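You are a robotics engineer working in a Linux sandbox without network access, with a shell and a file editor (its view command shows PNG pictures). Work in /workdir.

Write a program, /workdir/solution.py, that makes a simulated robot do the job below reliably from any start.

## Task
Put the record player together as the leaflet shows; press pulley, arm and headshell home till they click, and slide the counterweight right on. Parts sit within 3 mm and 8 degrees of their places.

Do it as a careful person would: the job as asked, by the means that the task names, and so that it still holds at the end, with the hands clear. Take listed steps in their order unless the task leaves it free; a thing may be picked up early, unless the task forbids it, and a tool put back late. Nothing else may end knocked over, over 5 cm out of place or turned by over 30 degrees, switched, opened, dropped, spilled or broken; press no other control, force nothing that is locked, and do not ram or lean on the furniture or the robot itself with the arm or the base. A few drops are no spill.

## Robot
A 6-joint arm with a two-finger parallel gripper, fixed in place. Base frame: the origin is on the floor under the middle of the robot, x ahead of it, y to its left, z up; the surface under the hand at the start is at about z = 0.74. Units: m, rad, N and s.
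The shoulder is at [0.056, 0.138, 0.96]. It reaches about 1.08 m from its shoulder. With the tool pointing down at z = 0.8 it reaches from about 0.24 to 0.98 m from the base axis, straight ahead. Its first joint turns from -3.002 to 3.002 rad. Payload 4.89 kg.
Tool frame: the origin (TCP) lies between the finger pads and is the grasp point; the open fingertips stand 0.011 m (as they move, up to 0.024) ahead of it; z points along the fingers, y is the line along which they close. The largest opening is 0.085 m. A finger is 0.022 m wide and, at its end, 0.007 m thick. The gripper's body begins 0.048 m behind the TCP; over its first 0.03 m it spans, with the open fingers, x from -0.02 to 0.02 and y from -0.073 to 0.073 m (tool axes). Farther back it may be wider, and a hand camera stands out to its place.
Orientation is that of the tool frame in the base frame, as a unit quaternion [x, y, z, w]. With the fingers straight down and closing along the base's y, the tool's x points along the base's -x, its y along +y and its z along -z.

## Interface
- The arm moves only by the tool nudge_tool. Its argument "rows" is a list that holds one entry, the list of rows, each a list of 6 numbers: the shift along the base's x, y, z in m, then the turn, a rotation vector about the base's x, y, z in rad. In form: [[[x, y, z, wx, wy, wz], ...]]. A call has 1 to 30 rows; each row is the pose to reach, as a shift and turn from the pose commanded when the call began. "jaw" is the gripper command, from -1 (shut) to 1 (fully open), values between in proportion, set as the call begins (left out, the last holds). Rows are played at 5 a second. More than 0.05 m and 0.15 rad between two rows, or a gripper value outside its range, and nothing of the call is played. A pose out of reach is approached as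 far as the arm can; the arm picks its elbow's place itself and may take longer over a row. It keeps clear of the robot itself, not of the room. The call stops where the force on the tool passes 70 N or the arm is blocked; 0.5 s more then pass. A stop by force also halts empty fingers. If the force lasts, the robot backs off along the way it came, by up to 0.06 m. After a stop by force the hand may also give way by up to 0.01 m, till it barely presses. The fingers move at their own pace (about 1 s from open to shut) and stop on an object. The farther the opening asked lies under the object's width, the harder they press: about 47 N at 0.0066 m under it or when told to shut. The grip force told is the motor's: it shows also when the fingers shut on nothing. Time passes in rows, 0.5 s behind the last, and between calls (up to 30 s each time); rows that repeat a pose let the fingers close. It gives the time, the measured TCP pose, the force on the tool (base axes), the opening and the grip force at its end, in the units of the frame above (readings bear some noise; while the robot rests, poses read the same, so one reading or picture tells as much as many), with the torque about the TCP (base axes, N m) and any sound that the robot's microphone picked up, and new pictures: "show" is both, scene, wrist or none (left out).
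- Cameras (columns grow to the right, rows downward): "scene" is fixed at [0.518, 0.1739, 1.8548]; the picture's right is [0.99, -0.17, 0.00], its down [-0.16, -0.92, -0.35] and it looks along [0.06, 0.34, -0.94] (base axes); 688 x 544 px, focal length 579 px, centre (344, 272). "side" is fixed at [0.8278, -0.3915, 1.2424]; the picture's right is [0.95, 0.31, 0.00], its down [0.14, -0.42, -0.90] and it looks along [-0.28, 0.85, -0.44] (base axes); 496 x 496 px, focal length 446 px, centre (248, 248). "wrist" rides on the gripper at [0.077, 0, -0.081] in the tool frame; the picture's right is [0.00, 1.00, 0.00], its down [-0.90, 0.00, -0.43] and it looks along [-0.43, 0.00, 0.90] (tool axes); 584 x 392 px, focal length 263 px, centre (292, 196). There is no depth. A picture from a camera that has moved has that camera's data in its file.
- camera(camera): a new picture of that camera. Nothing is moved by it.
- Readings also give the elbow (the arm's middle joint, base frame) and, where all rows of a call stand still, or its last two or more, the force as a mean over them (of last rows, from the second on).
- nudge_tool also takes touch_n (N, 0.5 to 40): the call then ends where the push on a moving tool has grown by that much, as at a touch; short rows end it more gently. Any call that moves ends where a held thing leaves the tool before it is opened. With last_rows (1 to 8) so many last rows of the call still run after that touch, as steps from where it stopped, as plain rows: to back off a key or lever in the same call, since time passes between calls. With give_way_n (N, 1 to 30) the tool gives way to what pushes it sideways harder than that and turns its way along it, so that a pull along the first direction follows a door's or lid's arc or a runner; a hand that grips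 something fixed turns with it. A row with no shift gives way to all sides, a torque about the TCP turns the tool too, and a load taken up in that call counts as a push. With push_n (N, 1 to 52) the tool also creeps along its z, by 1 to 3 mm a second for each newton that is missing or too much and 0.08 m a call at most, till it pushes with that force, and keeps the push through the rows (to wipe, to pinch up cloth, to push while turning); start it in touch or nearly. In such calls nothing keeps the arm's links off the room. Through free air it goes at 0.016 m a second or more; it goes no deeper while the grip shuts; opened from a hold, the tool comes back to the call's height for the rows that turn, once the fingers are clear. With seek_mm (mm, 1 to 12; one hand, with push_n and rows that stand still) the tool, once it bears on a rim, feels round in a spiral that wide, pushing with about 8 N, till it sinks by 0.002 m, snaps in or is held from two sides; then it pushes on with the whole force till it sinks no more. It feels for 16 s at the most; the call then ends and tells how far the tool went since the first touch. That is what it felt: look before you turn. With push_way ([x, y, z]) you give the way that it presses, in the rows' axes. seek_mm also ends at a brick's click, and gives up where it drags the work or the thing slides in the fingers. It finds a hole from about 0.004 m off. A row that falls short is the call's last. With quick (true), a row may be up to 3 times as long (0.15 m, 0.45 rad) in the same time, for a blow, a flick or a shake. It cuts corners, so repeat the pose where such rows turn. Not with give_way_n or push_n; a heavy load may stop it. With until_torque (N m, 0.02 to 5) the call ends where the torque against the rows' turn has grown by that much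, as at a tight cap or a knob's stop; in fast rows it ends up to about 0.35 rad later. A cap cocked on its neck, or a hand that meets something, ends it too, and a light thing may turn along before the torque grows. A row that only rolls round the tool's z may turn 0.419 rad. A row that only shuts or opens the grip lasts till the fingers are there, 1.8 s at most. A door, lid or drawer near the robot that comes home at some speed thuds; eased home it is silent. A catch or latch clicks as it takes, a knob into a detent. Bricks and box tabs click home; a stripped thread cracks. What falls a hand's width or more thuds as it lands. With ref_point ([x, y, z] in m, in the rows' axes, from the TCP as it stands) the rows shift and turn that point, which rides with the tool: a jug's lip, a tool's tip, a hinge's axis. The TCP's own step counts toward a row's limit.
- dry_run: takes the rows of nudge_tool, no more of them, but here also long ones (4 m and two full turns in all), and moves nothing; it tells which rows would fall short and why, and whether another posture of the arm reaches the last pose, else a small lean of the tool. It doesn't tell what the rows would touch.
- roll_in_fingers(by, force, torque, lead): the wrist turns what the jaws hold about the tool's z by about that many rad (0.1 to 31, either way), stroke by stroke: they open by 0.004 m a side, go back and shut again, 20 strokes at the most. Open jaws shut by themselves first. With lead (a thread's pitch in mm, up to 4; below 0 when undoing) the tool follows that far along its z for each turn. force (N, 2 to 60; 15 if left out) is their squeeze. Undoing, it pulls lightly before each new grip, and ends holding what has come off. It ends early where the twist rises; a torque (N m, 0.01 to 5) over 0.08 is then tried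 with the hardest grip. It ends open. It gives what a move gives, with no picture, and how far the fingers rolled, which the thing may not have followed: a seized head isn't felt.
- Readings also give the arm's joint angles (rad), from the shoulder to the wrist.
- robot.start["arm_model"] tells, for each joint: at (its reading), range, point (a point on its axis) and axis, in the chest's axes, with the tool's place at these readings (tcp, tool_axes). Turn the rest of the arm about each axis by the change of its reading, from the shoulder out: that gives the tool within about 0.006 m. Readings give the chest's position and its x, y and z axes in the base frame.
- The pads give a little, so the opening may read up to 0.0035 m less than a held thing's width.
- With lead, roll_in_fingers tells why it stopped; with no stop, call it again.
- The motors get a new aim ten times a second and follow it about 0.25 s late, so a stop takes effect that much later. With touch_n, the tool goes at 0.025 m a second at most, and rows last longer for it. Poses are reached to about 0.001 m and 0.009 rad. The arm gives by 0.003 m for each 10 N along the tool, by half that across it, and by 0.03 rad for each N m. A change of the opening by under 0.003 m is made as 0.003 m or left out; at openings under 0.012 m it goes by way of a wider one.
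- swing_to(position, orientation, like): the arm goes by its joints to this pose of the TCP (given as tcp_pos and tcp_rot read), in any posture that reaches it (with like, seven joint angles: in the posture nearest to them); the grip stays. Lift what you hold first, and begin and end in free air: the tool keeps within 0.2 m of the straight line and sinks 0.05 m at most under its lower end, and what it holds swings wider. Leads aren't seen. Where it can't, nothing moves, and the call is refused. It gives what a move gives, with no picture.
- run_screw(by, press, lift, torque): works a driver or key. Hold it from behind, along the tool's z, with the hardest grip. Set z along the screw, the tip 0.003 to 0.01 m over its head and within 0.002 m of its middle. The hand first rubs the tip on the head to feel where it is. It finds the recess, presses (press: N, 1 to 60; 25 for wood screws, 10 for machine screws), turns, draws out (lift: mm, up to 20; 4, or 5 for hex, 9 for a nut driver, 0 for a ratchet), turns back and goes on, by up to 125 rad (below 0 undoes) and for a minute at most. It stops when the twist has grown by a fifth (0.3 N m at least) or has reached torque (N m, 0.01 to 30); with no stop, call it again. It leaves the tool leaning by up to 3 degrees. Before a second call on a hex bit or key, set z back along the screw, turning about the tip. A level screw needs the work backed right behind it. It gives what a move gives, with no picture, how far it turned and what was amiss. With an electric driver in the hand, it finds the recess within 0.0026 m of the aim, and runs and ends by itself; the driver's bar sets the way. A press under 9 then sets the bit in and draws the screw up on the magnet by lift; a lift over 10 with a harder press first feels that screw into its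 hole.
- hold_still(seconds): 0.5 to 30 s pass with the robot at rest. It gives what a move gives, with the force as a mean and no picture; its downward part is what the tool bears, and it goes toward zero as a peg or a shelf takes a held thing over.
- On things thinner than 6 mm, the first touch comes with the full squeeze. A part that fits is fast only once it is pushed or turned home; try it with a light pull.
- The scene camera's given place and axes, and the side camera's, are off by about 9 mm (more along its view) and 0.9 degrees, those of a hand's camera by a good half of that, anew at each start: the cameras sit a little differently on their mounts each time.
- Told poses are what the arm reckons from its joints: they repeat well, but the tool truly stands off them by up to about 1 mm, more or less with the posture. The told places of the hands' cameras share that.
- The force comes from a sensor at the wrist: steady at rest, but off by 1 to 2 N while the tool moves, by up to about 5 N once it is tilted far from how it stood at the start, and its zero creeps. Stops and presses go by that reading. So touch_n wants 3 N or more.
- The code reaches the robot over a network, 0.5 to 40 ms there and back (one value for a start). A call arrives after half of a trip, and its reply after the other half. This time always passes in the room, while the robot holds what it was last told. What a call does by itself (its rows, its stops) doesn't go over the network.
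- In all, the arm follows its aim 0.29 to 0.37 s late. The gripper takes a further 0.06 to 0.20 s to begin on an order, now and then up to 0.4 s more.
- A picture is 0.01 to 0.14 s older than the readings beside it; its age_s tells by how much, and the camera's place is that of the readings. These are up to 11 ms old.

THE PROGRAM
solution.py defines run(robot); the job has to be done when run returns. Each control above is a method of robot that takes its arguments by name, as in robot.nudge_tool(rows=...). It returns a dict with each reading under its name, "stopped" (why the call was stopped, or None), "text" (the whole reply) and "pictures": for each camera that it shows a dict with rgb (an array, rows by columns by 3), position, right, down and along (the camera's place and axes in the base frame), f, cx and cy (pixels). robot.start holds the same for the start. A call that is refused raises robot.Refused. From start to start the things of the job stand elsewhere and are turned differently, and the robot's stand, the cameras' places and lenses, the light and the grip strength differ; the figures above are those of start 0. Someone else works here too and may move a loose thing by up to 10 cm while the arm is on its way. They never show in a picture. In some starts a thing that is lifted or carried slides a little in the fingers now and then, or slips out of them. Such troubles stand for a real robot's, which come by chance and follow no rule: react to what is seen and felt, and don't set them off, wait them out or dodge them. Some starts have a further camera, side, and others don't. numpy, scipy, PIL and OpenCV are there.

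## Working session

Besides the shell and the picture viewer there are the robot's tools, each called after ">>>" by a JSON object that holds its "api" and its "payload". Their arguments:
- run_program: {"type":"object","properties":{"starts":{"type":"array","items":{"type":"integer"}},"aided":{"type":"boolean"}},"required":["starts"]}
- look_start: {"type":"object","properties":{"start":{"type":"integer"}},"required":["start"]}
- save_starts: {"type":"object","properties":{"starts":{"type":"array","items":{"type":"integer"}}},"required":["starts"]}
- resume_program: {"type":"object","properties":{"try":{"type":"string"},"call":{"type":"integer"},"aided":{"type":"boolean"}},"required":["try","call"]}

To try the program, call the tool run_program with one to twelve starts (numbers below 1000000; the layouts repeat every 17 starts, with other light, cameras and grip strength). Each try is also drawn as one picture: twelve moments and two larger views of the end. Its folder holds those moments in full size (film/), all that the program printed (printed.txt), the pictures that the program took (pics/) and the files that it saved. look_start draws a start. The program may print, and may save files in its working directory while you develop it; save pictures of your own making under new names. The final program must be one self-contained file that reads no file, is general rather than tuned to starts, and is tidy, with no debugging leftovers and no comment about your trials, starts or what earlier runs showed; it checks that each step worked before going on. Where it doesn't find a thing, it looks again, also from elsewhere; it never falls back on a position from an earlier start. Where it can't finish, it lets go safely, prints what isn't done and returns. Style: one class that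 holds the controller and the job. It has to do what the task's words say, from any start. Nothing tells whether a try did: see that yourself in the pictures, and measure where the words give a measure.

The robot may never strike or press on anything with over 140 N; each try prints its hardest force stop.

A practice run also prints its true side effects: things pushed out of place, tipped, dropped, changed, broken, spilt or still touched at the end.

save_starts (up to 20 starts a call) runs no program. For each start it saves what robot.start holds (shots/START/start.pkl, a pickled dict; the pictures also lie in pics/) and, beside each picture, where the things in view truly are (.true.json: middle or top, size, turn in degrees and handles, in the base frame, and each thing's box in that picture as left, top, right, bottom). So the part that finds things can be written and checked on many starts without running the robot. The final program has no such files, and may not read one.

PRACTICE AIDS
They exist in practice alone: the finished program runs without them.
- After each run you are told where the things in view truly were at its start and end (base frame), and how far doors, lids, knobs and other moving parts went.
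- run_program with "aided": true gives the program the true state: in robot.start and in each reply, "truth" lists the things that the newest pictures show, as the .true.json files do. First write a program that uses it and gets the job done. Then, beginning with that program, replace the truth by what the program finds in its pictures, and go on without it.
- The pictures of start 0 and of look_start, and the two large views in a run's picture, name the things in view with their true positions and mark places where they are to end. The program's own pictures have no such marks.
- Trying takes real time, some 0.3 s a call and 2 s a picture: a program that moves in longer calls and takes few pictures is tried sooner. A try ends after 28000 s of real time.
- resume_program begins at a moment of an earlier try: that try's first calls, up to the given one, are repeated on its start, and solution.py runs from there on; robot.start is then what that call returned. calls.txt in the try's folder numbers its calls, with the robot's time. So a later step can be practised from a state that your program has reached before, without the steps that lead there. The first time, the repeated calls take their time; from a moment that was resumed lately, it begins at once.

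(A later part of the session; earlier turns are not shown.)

>>> {"api": "run_program", "payload": {"starts": [59,64,65,66,67], "aided": true}}

```text
start 59: the program ran to its end; ended at 1539 s after 723 calls; force stops 0; side effects: none; picture: runs/018_start59/film.png
truly, at the start (base frame, m): walnut plinth middle [0.514, 0.564, 0.793], turned -55.0 degrees; spoked platter middle [0.255, 0.729, 0.775], turned -39.0 degrees; cork mat middle [0.392, 0.896, 0.771], turned -39.0 degrees; spindle hub middle [0.638, 0.351, 0.777], turned -6.0 degrees; idler wheel middle [0.686, 0.408, 0.763], turned -46.0 degrees; spindle weight middle [0.815, 0.56, 0.767], turned -63.0 degrees; counterweight middle [0.85, 0.463, 0.766], turned -46.0 degrees; motor pulley middle [0.586, 0.26, 0.747], turned -29.0 degrees; pickup arm middle [0.897, 0.31, 0.754], turned 33.0 degrees; headshell middle [0.742, 0.348, 0.759], turned -46.0 degrees
truly, at the end (base frame, m): walnut plinth middle [0.514, 0.564, 0.793], turned -55.0 degrees; spoked platter middle [0.255, 0.729, 0.775], turned -39.0 degrees; cork mat middle [0.392, 0.896, 0.771], turned -39.0 degrees; spindle hub middle [0.638, 0.351, 0.777], turned -6.0 degrees; idler wheel middle [0.686, 0.408, 0.763], turned -46.0 degrees; spindle weight middle [0.815, 0.56, 0.767], turned -63.0 degrees; counterweight middle [0.648, 0.526, 0.844], turned -55.0 degrees; motor pulley middle [0.586, 0.26, 0.747], turned -29.0 degrees; pickup arm middle [0.591, 0.486, 0.834], turned -55.0 degrees; headshell middle [0.611, 0.098, 0.749], turned -80.0 degrees
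Setback: the fingers met something on their way to the arm.
Setback: the arm slipped out of the fingers.
Setback: the arm slipped out of the fingers.
Setback: the arm slipped out of the fingers.
Setback: the headshell slipped out of the fingers.
Setback: the headshell slipped out of the fingers.
Setback: the headshell slipped out of the fingers.
Not in place: pulley, idler, hub, platter, mat, weight, headshell.

start 64: the program ran to its end; ended at 1949 s after 811 calls; force stops 0; side effects: none; picture: runs/018_start64/film.png
truly, at the start (base frame, m): walnut plinth middle [0.458, -0.03, 0.793], turned -3.0 degrees; spoked platter middle [0.58, 0.319, 0.775], turned -94.0 degrees; cork mat middle [0.795, 0.305, 0.771], turned -94.0 degrees; spindle hub middle [0.679, -0.113, 0.767], turned -69.0 degrees; idler wheel middle [0.612, -0.273, 0.763], turned -86.0 degrees; spindle weight middle [0.806, -0.262, 0.767], turned -57.0 degrees; counterweight middle [0.772, -0.336, 0.766], turned -86.0 degrees; motor pulley middle [0.405, -0.204, 0.747], turned 45.0 degrees; pickup arm middle [0.704, -0.46, 0.758], turned -72.0 degrees; headshell middle [0.616, -0.354, 0.759], turned -86.0 degrees; parts board middle [0.673, -0.344, 0.762], turned -86.0 degrees
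truly, at the end (base frame, m): walnut plinth middle [0.458, -0.03, 0.793], turned -3.0 degrees; spoked platter middle [0.58, 0.319, 0.775], turned -94.0 degrees; cork mat middle [0.795, 0.305, 0.771], turned -94.0 degrees; spindle hub middle [0.679, -0.113, 0.767], turned -69.0 degrees; idler wheel middle [0.612, -0.273, 0.763], turned -86.0 degrees; spindle weight middle [0.806, -0.262, 0.767], turned -57.0 degrees; counterweight middle [0.57, 0.052, 0.844], turned -4.0 degrees; motor pulley middle [0.405, -0.204, 0.747], turned 45.0 degrees; pickup arm middle [0.566, -0.018, 0.834], turned -3.0 degrees; headshell middle [0.518, 0.403, 0.755], turned -138.0 degrees
Setback: the arm slipped out of the fingers.
Setback: the arm slipped out of the fingers.
Setback: the headshell slipped out of the fingers.
Setback: the headshell slipped out of the fingers.
Setback: the headshell slipped out of the fingers.
Setback: the headshell is not to be seen.
Setback: the headshell is not to be seen.
Setback: the headshell is not to be seen.
Not in place: pulley, idler, hub, platter, mat, weight, headshell.

start 65: the program ran to its end; ended at 1465 s after 702 calls; force stops 0; side effects: none; picture: runs/018_start65/film.png
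truly, at the start (base frame, m): walnut plinth middle [0.426, -0.142, 0.793], turned 92.0 degrees; spoked platter middle [0.44, 0.22, 0.775], turned -90.0 degrees; cork mat middle [0.656, 0.221, 0.771], turned -90.0 degrees; spindle hub middle [0.788, -0.3, 0.767], turned -136.0 degrees; idler wheel middle [0.515, -0.428, 0.763], turned -79.0 degrees; spindle weight middle [0.732, -0.207, 0.757], turned -172.0 degrees; counterweight middle [0.681, -0.474, 0.766], turned -79.0 degrees; motor pulley middle [0.58, -0.216, 0.747], turned -73.0 degrees; pickup arm middle [0.745, -0.562, 0.758], turned -67.0 degrees; headshell middle [0.528, -0.509, 0.759], turned -79.0 degrees; parts board middle [0.583, -0.492, 0.762], turned -79.0 degrees
truly, at the end (base frame, m): walnut plinth middle [0.426, -0.142, 0.793], turned 92.0 degrees; spoked platter middle [0.44, 0.22, 0.775], turned -90.0 degrees; cork mat middle [0.656, 0.221, 0.771], turned -90.0 degrees; spindle hub middle [0.788, -0.3, 0.767], turned -136.0 degrees; idler wheel middle [0.515, -0.429, 0.763], turned -79.0 degrees; spindle weight middle [0.732, -0.207, 0.757], turned -172.0 degrees; counterweight middle [0.699, -0.021, 0.755], turned -92.0 degrees; motor pulley middle [0.58, -0.216, 0.747], turned -73.0 degrees; pickup arm middle [0.405, -0.035, 0.834], turned 91.0 degrees; headshell middle [0.528, -0.509, 0.759], turned -79.0 degrees; peg stand middle [0.548, 0.22, 0.76], turned -90.0 degrees
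Setback: the arm slipped out of the fingers.
Setback: the arm slipped out of the fingers.
Setback: the place is out of reach.
Setback: the counterweight slipped out of the fingers.
Setback: the counterweight is not where it was.
Setback: the place is out of reach.
Setback: the counterweight slipped out of the fingers.
Setback: the place is out of reach.
Setback: the place is out of reach.
Setback: the place is out of reach.
Setback: the counterweight slipped out of the fingers.
Setback: the place is out of reach.
Setback: the place is out of reach.
Setback: the place is out of reach.
Setback: the counterweight slipped out of the fingers.
Setback: the place is out of reach.
Setback: the place is out of reach.
Not in place: pulley, idler, hub, platter, mat, weight, counterweight, headshell.

start 66: the program ran to its end; ended at 1470 s after 667 calls; force stops 0; side effects: none; picture: runs/018_start66/film.png
truly, at the start (base frame, m): walnut plinth middle [0.619, -0.174, 0.793], turned 28.0 degrees; spoked platter middle [0.516, 0.127, 0.775], turned -94.0 degrees; cork mat middle [0.732, 0.114, 0.771], turned -94.0 degrees; spindle hub middle [0.9, -0.326, 0.767], turned 165.0 degrees; idler wheel middle [0.595, -0.41, 0.763], turned -90.0 degrees; spindle weight middle [0.688, -0.456, 0.767], turned -127.0 degrees; counterweight middle [0.75, -0.485, 0.766], turned -90.0 degrees; motor pulley middle [0.375, -0.331, 0.747], turned -63.0 degrees; pickup arm middle [0.689, -0.627, 0.754], turned -136.0 degrees; headshell middle [0.593, -0.492, 0.759], turned -90.0 degrees; peg stand middle [0.624, 0.121, 0.76], turned -94.0 degrees
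truly, at the end (base frame, m): walnut plinth middle [0.619, -0.174, 0.793], turned 28.0 degrees; spoked platter middle [0.516, 0.127, 0.775], turned -94.0 degrees; cork mat middle [0.732, 0.114, 0.771], turned -94.0 degrees; spindle hub middle [0.9, -0.326, 0.767], turned 165.0 degrees; idler wheel middle [0.595, -0.41, 0.763], turned -90.0 degrees; spindle weight middle [0.688, -0.456, 0.767], turned -126.0 degrees; counterweight middle [0.674, -0.046, 0.844], turned 28.0 degrees; motor pulley middle [0.375, -0.331, 0.747], turned -63.0 degrees; pickup arm middle [0.707, -0.108, 0.834], turned 28.0 degrees; headshell middle [0.341, -0.45, 0.749], turned -148.0 degrees; peg stand middle [0.624, 0.121, 0.76], turned -94.0 degrees
Setback: the arm slipped out of the fingers.
Setback: the arm slipped out of the fingers.
Setback: the headshell slipped out of the fingers.
Setback: the headshell slipped out of the fingers.
Not in place: pulley, idler, hub, platter, mat, weight, headshell.

start 67: the program ran to its end; ended at 1073 s after 442 calls; force stops 0; side effects: none; picture: runs/018_start67/film.png
truly, at the start (base frame, m): walnut plinth middle [0.608, 0.351, 0.793], turned -46.0 degrees; spoked platter middle [0.382, 0.553, 0.775], turned -38.0 degrees; cork mat middle [0.514, 0.724, 0.771], turned -38.0 degrees; spindle hub middle [0.537, 0.133, 0.767], turned -53.0 degrees; idler wheel middle [0.75, 0.101, 0.763], turned -45.0 degrees; spindle weight middle [0.866, 0.211, 0.767], turned -45.0 degrees; counterweight middle [0.913, 0.156, 0.766], turned -45.0 degrees; motor pulley middle [0.503, 0.092, 0.747], turned 95.0 degrees; pickup arm middle [0.899, 0.078, 0.76], turned -59.0 degrees; headshell middle [0.806, 0.041, 0.759],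 turned -45.0 degrees; peg stand middle [0.448, 0.638, 0.76], turned -38.0 degrees
truly, at the end (base frame, m): walnut plinth middle [0.608, 0.351, 0.793], turned -46.0 degrees; spoked platter middle [0.382, 0.553, 0.775], turned -38.0 degrees; cork mat middle [0.514, 0.724, 0.771], turned -38.0 degrees; spindle hub middle [0.537, 0.133, 0.767], turned -53.0 degrees; idler wheel middle [0.75, 0.101, 0.763], turned -46.0 degrees; spindle weight middle [0.866, 0.211, 0.767], turned -46.0 degrees; counterweight middle [0.746, 0.335, 0.844], turned -46.0 degrees; motor pulley middle [0.503, 0.092, 0.747], turned 95.0 degrees; pickup arm middle [0.696, 0.286, 0.834], turned -46.0 degrees; headshell middle [0.621, 0.204, 0.841], turned -46.0 degrees
Setback: the arm slipped out of the fingers.
Setback: the arm slipped out of the fingers.
Setback: the headshell slipped out of the fingers.
Setback: the headshell slipped out of the fingers.
Setback: the headshell slipped out of the fingers.
Not in place: pulley, idler, hub, platter, mat, weight.
```

```bash
cd /workdir; f(){ awk "/plan $2/{c++} c>=1" runs/$1/log.txt | grep -E "TESTDROP|SETBACK|plan|inspect|NOPLAN|DRAG" | sed -E 's/ +/ /g; s/-0\. /0 /g; s/0\. /0 /g; s/ t[0-9]+ / /; s/headshell //; s/counterweight //' | cut -c1-130 | head -$3; }; f 018_start59 headshell 24; echo; f 018_start66 headshell 16; echo; f 018_start64 headshell 20; echo; f 018_start65 counterweight 16
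```

```text
#308 plan grip [-18. 0 20.] b7 cost 0.2 slants 2 0 w17 o33 r33 seat 1 2s
#318 TESTDROP [725.2 361.4 812.6]
#321 SETBACK the slipped out of the fingers
#329 inspect 0.75 [728.9 359.8 759. ] up [-0.0, -0.0, 1.0] truth d[-0.1 -0.2 0 ] tilt 90
#329 plan grip [-18. 0 20.] b7 cost 0.1 slants 0 0 w17 o33 r33 seat 1 1s
#339 TESTDROP [553.8 470.7 897.4]
#342 SETBACK the slipped out of the fingers
#350 inspect 0.19 [542.6 460.6 790.2] up [-0.03, 0.12, 0.99] truth d[ 20.6 -85.4 -4.8] tilt 91
#362 inspect 0.85 [521.9 545.7 794.3] up [-0.0, -0.0, -1.0] truth d[-0.1 -0.3 -0.7] tilt 91
#362 plan grip [-23. 0 14.] b5 cost 2.4 slants 15 45 w17 o33 r33 seat 0 5s
#384 inspect 0.87 [641.6 116.7 749.1] up [0.0, 0.0, -1.0] truth d[-1.4 -0.3 0.1] tilt 91
#384 plan grip [18. 0 20.] b2 cost 2.8 slants 0 59 w17 o33 r33 seat 0 3s
#409 inspect 0.81 [610.4 97.1 749.1] up [-0.0, 0.0, -1.0] truth d[-0.6 0.1 0.1] tilt 91
#409 plan grip [18. 0 20.] b2 cost 2.7 slants 0 60 w17 o33 r33 seat 0 3s
#432 inspect 0.82 [612.1 97.7 749.1] up [-0.0, 0.0, -1.0] truth d[-0.9 -0.3 0.1] tilt 91
#432 plan grip [18. 0 20.] b2 cost 2.7 slants 0 60 w17 o33 r33 seat 0 2s
#455 inspect 0.80 [610.7 97.5 749.1] up [-0.0, 0.0, -1.0] truth d[-0.3 -0.5 0.1] tilt 91
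#455 plan grip [18. 0 20.] b2 cost 2.7 slants 0 60 w17 o33 r33 seat 0 2s
#478 inspect 0.81 [611. 97.3 749.1] up [-0.0, 0.0, -1.0] truth d[-1. -0.7 0.1] tilt 91
#478 plan grip [18. 0 20.] b2 cost 2.7 slants 0 60 w17 o33 r33 seat 0 3s
#501 inspect 0.82 [611.9 97.4 749.1] up [-0.0, 0.0, -1.0] truth d[-0.1 -0.6 0.1] tilt 91
#501 plan grip [18. 0 20.] b2 cost 2.7 slants 0 60 w17 o33 r33 seat 0 2s
#524 inspect 0.80 [612. 97.4 749.1] up [-0.0, 0.0, -1.0] truth d[-1. -0.6 0.1] tilt 91
#524 plan grip [18. 0 20.] b2 cost 2.7 slants 0 60 w17 o33 r33 seat 0 2s

#233 plan grip [18. 0 20.] b7 cost 0.3 slants 0 0 w17 o33 r33 seat 1 2s
#247 TESTDROP [ 803.9 -194. 919.8]
#250 SETBACK the slipped out of the fingers
#258 inspect 0.12 [ 778.5 -192.8 791.8] up [-0.59, 0.11, 0.8] truth d[-29.5 -58.8 36.8] tilt 90
#270 inspect 0.79 [ 807.7 -133.1 756.5] up [1.0, 0.0, 0.0] truth d[-0.3 0.9 1.5] tilt 90
#270 plan grip [36. -4. 19.] b5 cost 3.0 slants 0 60 w17 o23 r33 seat 0 12s
#294 inspect 0.78 [ 346.8 -451.5 756.5] up [1.0, 0.0, 0.0] truth d[-0.2 0.5 1.5] tilt 90
#294 plan grip [23. -4. 9.] b8 cost 3.4 slants 29 59 w17 o33 r33 seat 0 5s
#313 inspect 0.78 [ 354.3 -463.8 766.8] up [-0.0, 0.99, 0.12] truth d[-0.7 1.2 0.8] tilt 172
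#313 plan grip [17. 0 14.] b9 cost 2.1 slants 52 30 w17 o33 r33 seat 1 1s
#325 TESTDROP [ 646.6 -326.8 834.3]
#328 SETBACK the slipped out of the fingers
#336 inspect 0.18 [ 658.9 -321.6 750 ] up [-0.0, 0.0, -1.0] truth d[ 8.9 13.4 1. ] tilt 91
#348 inspect 0.87 [ 649.1 -333.7 750 ] up [-0.0, 0.0, -1.0] truth d[-0.9 1.3 1. ] tilt 91
#348 plan grip [18. 0 20.] b2 cost 2.8 slants 0 60 w17 o33 r33 seat 0 5s
#373 inspect 0.86 [ 341.3 -448.9 750 ] up [-0.0, 0.0, -1.0] truth d[-0.7 1.1 1. ] tilt 91

#226 plan grip [-18. 0 20.] b7 cost 0.3 slants 1 0 w17 o33 r33 seat 1 2s
#236 TESTDROP [ 611.8 -321.5 816.2]
#239 SETBACK the slipped out of the fingers
#247 inspect 0.28 [ 616.4 -282.5 756.5] up [-0.68, -0.0, 0.73] truth d[-4.6 66.5 -2.5] tilt 90
#259 inspect 0.72 [ 620.5 -349.4 758.5] up [-0.02, -0.01, 1.0] truth d[-0.5 -0.4 -0.5] tilt 90
#259 plan grip [-18. 0 20.] b7 cost 0.3 slants 1 0 w17 o33 r33 seat 1 1s
#269 TESTDROP [518.4 -78.9 886.3]
#272 SETBACK the slipped out of the fingers
#281 inspect 0.15 [508.8 -81.4 793.9] up [-0.0, 0.0, 1.0] truth d[ 19.8 -13.4 -7.1] tilt 90
#293 inspect 0.68 [488.1 -68.6 800.4] up [1.0, -0.0, 0.0] truth d[-0.9 -0.6 -0.6] tilt 90
#293 plan grip [-26. 4. 14.] b6 cost 2.2 slants 15 45 w17 o33 r33 seat 0 14s
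#319 inspect 0.75 [387.5 493. 754.9] up [1.0, 0.0, 0.0] truth d[-0.5 -1. -0.1] tilt 90
#319 plan grip [-17. 4. 1.] b13 cost 3.5 slants 59 30 w17 o33 r33 seat 0 6s
#339 inspect 0.74 [368.3 488.7 764.7] up [-0.0, 0.99, 0.14] truth d[ 0.3 -0.3 -1.3] tilt 172
#339 plan grip [17. 0 14.] b9 cost 2.1 slants 52 30 w17 o33 r33 seat 1 1s
#349 TESTDROP [427.1 466.9 803.2]
#352 SETBACK the slipped out of the fingers
#360 inspect 0.06 [470 402.8 748.1] up [-0.7, 0.04, 0.71] truth d[-48. -0.2 -6.9] tilt 90
#374 inspect 0.30 [807.6 331.6 779.4] up [-0.03, 0.53, 0.85] truth d[289.6 -71.4 24.4] tilt 90
#406 inspect 0.19 [1102.6 147.8 746.4] up [-0.65, 0.14, 0.75] truth d[ 584.6 -255.2 -8.6] tilt 90

#241 plan grip [0 0 17.] b9 cost 0.8 slants 15 14 w30 o46 r46 seat 1 3s
#267 SETBACK the place is out of reach
#274 inspect 0.82 [ 680.7 -474.1 766.5] up [1.0, -0.0, 0.0] truth d[-0.3 -0.1 0.5] tilt 90
#274 plan grip [0 0 17.] b9 cost 0.8 slants 15 14 w30 o46 r46 seat 1 2s
#295 SETBACK the slipped out of the fingers
#303 inspect 0.55 [500.8 -84.6 794.6] up [-0.89, -0.31, -0.34] truth d[ 2.8 -2.6 -6.4] tilt 90
#303 plan grip [-3. 0 19.] b7 cost 0.6 slants 4 14 w30 o46 r46 seat 1 4s
#308 SETBACK the is not where it was
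#316 inspect 0.79 [497.5 -82.2 800.3] up [-1.0, 0.0, -0.0] truth d[-0.5 -0.2 -0.7] tilt 90
#316 plan grip [0 0 17.] b9 cost 0.6 slants 14 14 w30 o46 r46 seat 1 3s
#332 SETBACK the place is out of reach
#344 inspect 0.97 [698.7 -21. 755. ] up [1.0, 0.0, -0.0] truth d[-0.3 -1. 0 ] tilt 90
#344 plan grip [0 0 19.] b7 cost 0.6 slants 14 14 w30 o46 r46 seat 1 2s
#355 SETBACK the slipped out of the fingers
#363 inspect 0.95 [631.7 -25.2 749.1] up [0.0, 0.0, 1.0] truth d[-0.3 -0.2 0.1] tilt 0
#363 plan grip [-6. 0 20.] b8 cost 2.6 slants 59 30 w30 o46 r46 seat 0 7s
```

```bash
cd /workdir; ls; wc -l src/*; cat src/00_head.py
```

```text
build.py
dev
pics
runs
shots
solution.py
src
start0
   235 src/00_head.py
    21 src/10_init.py
   237 src/20_see.py
   348 src/30_search.py
   249 src/40_plan.py
   309 src/50_move.py
   369 src/60_job.py
  1768 total
"""Puts the record player together with one arm, guided by the wrist camera and by touch.

Every part is described by a few cylinders and boxes. These models are matched to the
pictures to find the parts, to see how they sit in the fingers and to check each step, and
they are the obstacles when grips and moves are chosen. Poses are 4 x 4 matrices in metres;
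the tables of dimensions are in millimetres.
"""
import itertools
import re
from types import SimpleNamespace

import cv2
import numpy as np
from scipy.spatial.transform import Rotation

MM = 0.001
DEG = np.pi / 180
X, Y, Z = np.eye(3)


def unit(v):
    return np.asarray(v, float) / np.linalg.norm(v, axis=-1, keepdims=True)


def shift(x, y=None, z=None):
    """A pure shift, from a vector or from three numbers."""
    pose = np.eye(4)
    pose[:3, 3] = x if y is None else (x, y, z)
    return pose


def turn(rotvec):
    """A pure turn, from a rotation vector."""
    pose = np.eye(4)
    pose[:3, :3] = cv2.Rodrigues(np.asarray(rotvec, float))[0]
    return pose


def inv(pose):
    return np.linalg.inv(pose)


def apply(pose, points):
    return np.asarray(points) @ pose[:3, :3].T + pose[:3, 3]


def twisted(pose, twist):
    """The pose after a shift and a turn about its own origin, both in the outer axes."""
    result = turn(twist[3:]) @ pose
    result[:3, 3] = pose[:3, 3] + twist[:3]
    return result


def twist_between(start, end):
    rotvec = Rotation.from_matrix(end[:3, :3] @ start[:3, :3].T).as_rotvec()
    return np.r_[end[:3, 3] - start[:3, 3], rotvec]


def angle_between(a, b):
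    return np.arccos(np.clip(unit(a) @ unit(b), -1, 1))


def aligned(pose, own, way):
    """The pose turned about its origin, as little as can be, so that its axis own lies along way."""
    now = pose[:3, :3] @ own
    axis = np.cross(now, way)
    if np.linalg.norm(axis) < 1e-9:
        axis = np.cross(now, [0.6, 0.48, 0.64])
    return twisted(pose, np.r_[0, 0, 0, unit(axis) * angle_between(now, way)])


def heading(vector):
    return np.arctan2(vector[1], vector[0])


def post(x, y, low, high, radius, colour, rims=(0, 1)):
    """A cylinder along z; rims names the ends whose rim shows as an edge."""
    return SimpleNamespace(frame=shift(x * MM, y * MM, 0), radius=radius * MM, colour=colour, rims=rims,
                           low=np.array([-radius, -radius, low]) * MM, high=np.array([radius, radius, high]) * MM)


def rod(low, high, radius, colour, rims=(0, 1)):
    """A cylinder on the y axis."""
    solid = post(0, 0, low, high, radius, colour, rims)
    solid.frame = turn(-90 * DEG * X)
    return solid


def block(xs, ys, zs, colour, lean=0):
    low, high = np.array([xs, ys, zs]).T * MM
    return SimpleNamespace(frame=turn(-lean * DEG * X), radius=None, colour=colour, low=low, high=high)


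def corners(box):
    return np.array(list(itertools.product(*zip(box.low, box.high))))


# Places on the plinth, from the middle of its footprint.
MOTOR, IDLER_POST, BEARING, PILLAR, FORK = (-89, 49), (-69.6, 29.6), (-40, 0), (108, 55), (108, -45)
# Platter and mat: radius of the hub, outer radius of the windows, half the width of a spoke.
WINDOW = (22.1 * MM, 58 * MM, 9.1 * MM)

SOLIDS = {
    "leaflet": [block((-210, 210), (0, 1), (0, 300), "print", lean=27.5)],
    "plinth": [block((-155, 155), (-115, 115), (12, 43), "walnut"),
               post(*BEARING, 45, 58.3, 12, "brass"), post(*BEARING, 58.3, 58.4, 5.2, "black", (1,)),
               post(*MOTOR, 45, 55.5, 16, "metal"), post(*MOTOR, 55.5, 66.7, 1.5, "metal", (1,)),
               post(*IDLER_POST, 45, 61, 6.5, "black"), post(*IDLER_POST, 61, 70, 3, "metal", (1,)),
               post(*PILLAR, 45, 49, 20, "black"), post(*PILLAR, 49, 84.4, 14, "metal"),
               post(*PILLAR, 84.4, 84.5, 5.1, "metal", (1,)), post(*FORK, 45, 96, 4.4, "black", (0,)),
               block((100.5, 115.5), (-49, -41), (96, 99), "black"),
               block((100.5, 103.1), (-49, -41), (99, 105.5), "black"),
               block((112.9, 115.5), (-49, -41), (99, 105.5), "black")],
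    "tray": [block((-115, 115), (-150, 150), (0, 9.5), "wood"),
             post(-75, 20, 10, 22, 11, "wood"), post(-75, 20, 22, 22.1, 5.3, "black", (1,)),
             post(75, 75, 10, 24, 12, "wood"), post(75, 75, 24, 24.1, 5.3, "black", (1,)),
             post(75, -25, 10, 34, 4, "wood", ()), block((68, 82), (-29, -21), (34, 44), "wood"),
             post(-75, -55, 10, 19, 8, "wood", (1,)), post(-75, -55, 19, 30, 3, "wood", ())],
    "stand": [block((-140, 140), (-28, 28), (0, 9.5), "wood"), block((-13, 13), (-75, 75), (0, 9.5), "wood"),
              *(post(x, 0, 10, high, radius, "wood") for x in (-108, 108) for high, radius in ((29, 17), (41, 3)))],
    "pulley": [post(0, 0, 0.6, 13.4, 7, "brass"), post(0, 0, 0, 14.1, 6.4, "brass"), post(0, 0, -0.1, 0, 2.9, "black", (0,))],
    "idler": [post(0, 0, 0.4, 7, 20, "black"), post(0, 0, 0, 7.4, 12.6, "metal")],
    "hub": [post(0, 0, 0, 16, 5, "metal", ()), post(0, 0, 16, 26.3, 21, "cream"),
            post(0, 0, 26.3, 52, 3.5, "metal")],
    "platter": [post(0, 0, 0, 10, 94.7, "metal", (1,))],
    "mat": [post(0, 0, 0, 3, 91, "cork", (1,))],
    "weight": [post(0, 0, 0, 14.3, 25.8, "brass"), post(0, 0, 14.3, 24, 11, "brass", ()),
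               post(0, 0, 24, 34, 18.9, "brass"), post(0, 0, -0.1, 0, 4.5, "black", (0,))],
    "arm": [post(0, 0, -17, 9.5, 13, "black"), post(0, 0, 9.5, 11.8, 8.1, "metal", (1,)),
            post(0, 0, -31, -17, 4.7, "metal", (0,)), rod(-115.2, -12, 4, "metal", ()),
            rod(-130.3, -115.2, 6.8, "black"), rod(10, 24.2, 8, "black", (1,)), rod(24.2, 56, 4.6, "metal", (1,))],
    "counterweight": [post(0, 0, -9, 9, 14.9, "black"), post(0, 0, -9.1, 9.1, 5, "black")],
    "headshell": [block((-8.7, 8.7), (-44, -6.4), (2.4, 4.8), "black"), block((-8, 8), (-42, -12.3), (-7.8, 2.4), "red"),
                  block((-8, 8), (-42, -12.3), (-12.2, -7.8), "pink"),
                  block((8.7, 22), (-35.2, -30.3), (3.3, 4.6), "black"),
                  rod(-7.1, 0, 5.5, "metal"), rod(0, 9.3, 3, "brass", (1,))],
}
SPOKED = ("platter", "mat")
ROLLING = ("pulley", "counterweight")
ROUND = ("pulley", "idler", "hub", "weight", "counterweight")
# The leans about its own y, in degrees, in which a part can lie; the usual one comes first.
POSTURES = {"pulley": (0, 90, 180), "idler": (0, 20), "hub": (0, 45, 122), "weight": (0, 17, 105, 180),
            "counterweight": (90, 0), "arm": (90, -90, 0, 180), "headshell": (0, 40, -90, 180, 90)}
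# The leans, as rotation vectors in degrees, in which a part is put down to be taken anew.
STOPOVERS = {"pulley": (0 * Y, 90 * Y), "hub": (45 * Y,), "weight": (0 * Y, 105 * Y), "arm": (90 * Y, -90 * Y),
             "counterweight": (90 * Y, 0 * Y), "headshell": (0 * Y, 90 * X)}

# Log of red over green, of green over blue, and of green, each less the table's; then their spreads.
PAINTS = {"table": (0, 0, -0.04, 0.025, 0.035, 0.2), "wood": (0.26, 0.44, -0.05, 0.045, 0.09, 0.3),
          "walnut": (0.37, 0.27, -0.77, 0.08, 0.11, 0.25), "cork": (0.38, 0.54, -0.34, 0.035, 0.06, 0.2),
          "brass": (0.34, 0.85, -0.4, 0.09, 0.19, 0.35), "cream": (0.03, 0.1, 0.34, 0.025, 0.035, 0.15),
          "metal": (0.04, 0.06, 0, 0.04, 0.06, 0.35), "black": (0.08, 0.12, -1.25, 0.12, 0.2, 0.35),
          "red": (0.97, 0.48, -1.2, 0.25, 0.15, 0.4), "pink": (0.27, 0.06, 0.12, 0.06, 0.04, 0.22)}
PAINT = {colour: index for index, colour in enumerate(PAINTS)}
PAINT["print"] = len(PAINTS)
# The table's height and the ranges of x and y that are searched.
TABLE, WORKSPACE = 0.74, ((-0.2, 1.25), (-0.9, 1.1))
# The likeness in close views at which no better fit is sought, and the share of it at which a fit is believed.
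SURE = {"leaflet": 0.7, "plinth": 0.64, "tray": 0.7, "pulley": 0.72, "idler": 0.84, "hub": 0.82, "platter": 1.0, "mat": 0.94,
        "weight": 0.74, "arm": 0.8, "counterweight": 0.68, "headshell": 0.67}
BELIEVED = 0.75
# The height of the peg stand under platter and mat.
STAND = 0.03
# Where the tray holds parts.
HOLDERS = {"idler": shift(-0.075, -0.055, 0.019), "counterweight": shift(0, 0.1, 0.026) @ turn(-90 * DEG * X),
           "headshell": shift(0, -0.04, 0.022), "arm": shift(0.075, 0.075, 0.041)}


def seat(on, pose, way, entry, mouth, short=0, clicks=False):
    """Where a part belongs on another, the way in and its length, how far before the part's
    final origin the two first meet, and how far short of the end the part may be let go."""
    return SimpleNamespace(on=on, pose=pose, way=way, entry=entry * MM, mouth=mouth * MM, short=short * MM, clicks=clicks)


def on_plinth(place, height):
    return shift(np.array([*place, height]) * MM)


# The steps, in the leaflet's order.
SEATS = {"pulley": seat("plinth", on_plinth(MOTOR, 58), -Z, 9.5, 9.5, short=4.5, clicks=True),
         "idler": seat("plinth", on_plinth(IDLER_POST, 62), -Z, 9, 9),
         "hub": seat("plinth", on_plinth(BEARING, 46.5), -Z, 12.5, 12.5),
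         "platter": seat("plinth", on_plinth(BEARING, 74), -Z, 27, 27),
         "mat": seat("plinth", on_plinth(BEARING, 84), -Z, 17, 17, short=3),
         "weight": seat("plinth", on_plinth(BEARING, 87), -Z, 14, 14),
         "arm": seat("plinth", on_plinth(PILLAR, 104), -Z, 13, -19, short=3, clicks=True),
         "counterweight": seat("arm", shift(0, 33.2 * MM, 0) @ turn(-90 * DEG * X), -Y, 32, 10),
         "headshell": seat("arm", shift(0, -130.3 * MM, 0), Y, 10, 0, clicks=True)}


def handle(frame, low, high, width, spins=(0,), slants=range(0, 360, 15), cost=0):
    """A line along the frame's z on which the pads close: along the frame's y turned by one of the
    spins, with the fingers turned about that by one of the slants (both in degrees)."""
    return SimpleNamespace(frame=frame @ shift(0, 0, (low + high) / 2 * MM), length=(high - low) * MM, width=width * MM,
                           spins=spins, slants=slants, cost=cost)


def faces(low, high, radius):
    """A handle for taking a round part by its two ends."""
    return handle(shift(0, 0, (low + high) / 2 * MM) @ LENGTHWISE, -radius, radius, high - low, slants=(0,), cost=0.6)


def tube(low, high, width, cost=0):
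    """A handle on a rod along y, which can be taken from any side."""
    return handle(LENGTHWISE, low, high, width, range(0, 360, 15), (90, 270), cost)


UPRIGHT, LENGTHWISE, ACROSS_SPOKES = np.eye(4), turn(-90 * DEG * X), turn(45 * DEG * Z)
HANDLES = {"pulley": [handle(UPRIGHT, 0, 13.5, 14), faces(0, 14.1, 6.4)],
           "idler": [handle(UPRIGHT, 0.5, 7, 40), faces(0, 7.4, 12.6)],
           "hub": [handle(UPRIGHT, 16, 26, 42), handle(UPRIGHT, 27, 52, 7, cost=1), handle(UPRIGHT, 0, 15, 10, cost=1)],
           "platter": [handle(ACROSS_SPOKES, 0, 10, 47.8, slants=range(0, 360, 5))],
           "mat": [handle(ACROSS_SPOKES, 0, 3, 47.8, slants=range(0, 360, 5))],
           "weight": [handle(UPRIGHT, 24, 33.5, 37.8), handle(UPRIGHT, 0, 14, 51.6), faces(0, 34, 18)],
           "arm": [handle(UPRIGHT, -17, 9.5, 26, (90, 270)), tube(26, 56, 9.2), tube(-50, -15, 8), tube(-85, -50, 8, cost=1)],
           "counterweight": [handle(UPRIGHT, -9, 9, 30), faces(-9, 9, 14)],
           "headshell": [handle(LENGTHWISE @ shift(0, -2 * MM, 0), -29, -7, 17.4, (90, 270)),
                         handle(LENGTHWISE @ shift(0, 3.7 * MM, 0), -42, -12, 17, (0, 180), cost=0.6), tube(-6, 0, 11, cost=1)]}

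# The tool with its fingers down and the camera toward the robot; half a pad's width; the widest opening.
DOWN, PAD, OPEN = turn(180 * DEG * Y), 0.011, 0.085
# A grip on a rod thinner than this bears little twist.
THIN = 0.012


class Setback(Exception):
    """Something did not go as planned; the step is begun anew."""


class Impasse(Setback):
    """A setback that another try is unlikely to mend."""


# The camera's place and line of sight in the tool frame.
LENS, GAZE = np.array([0.077, 0, -0.081]), unit([-0.43, 0, 0.9])
```

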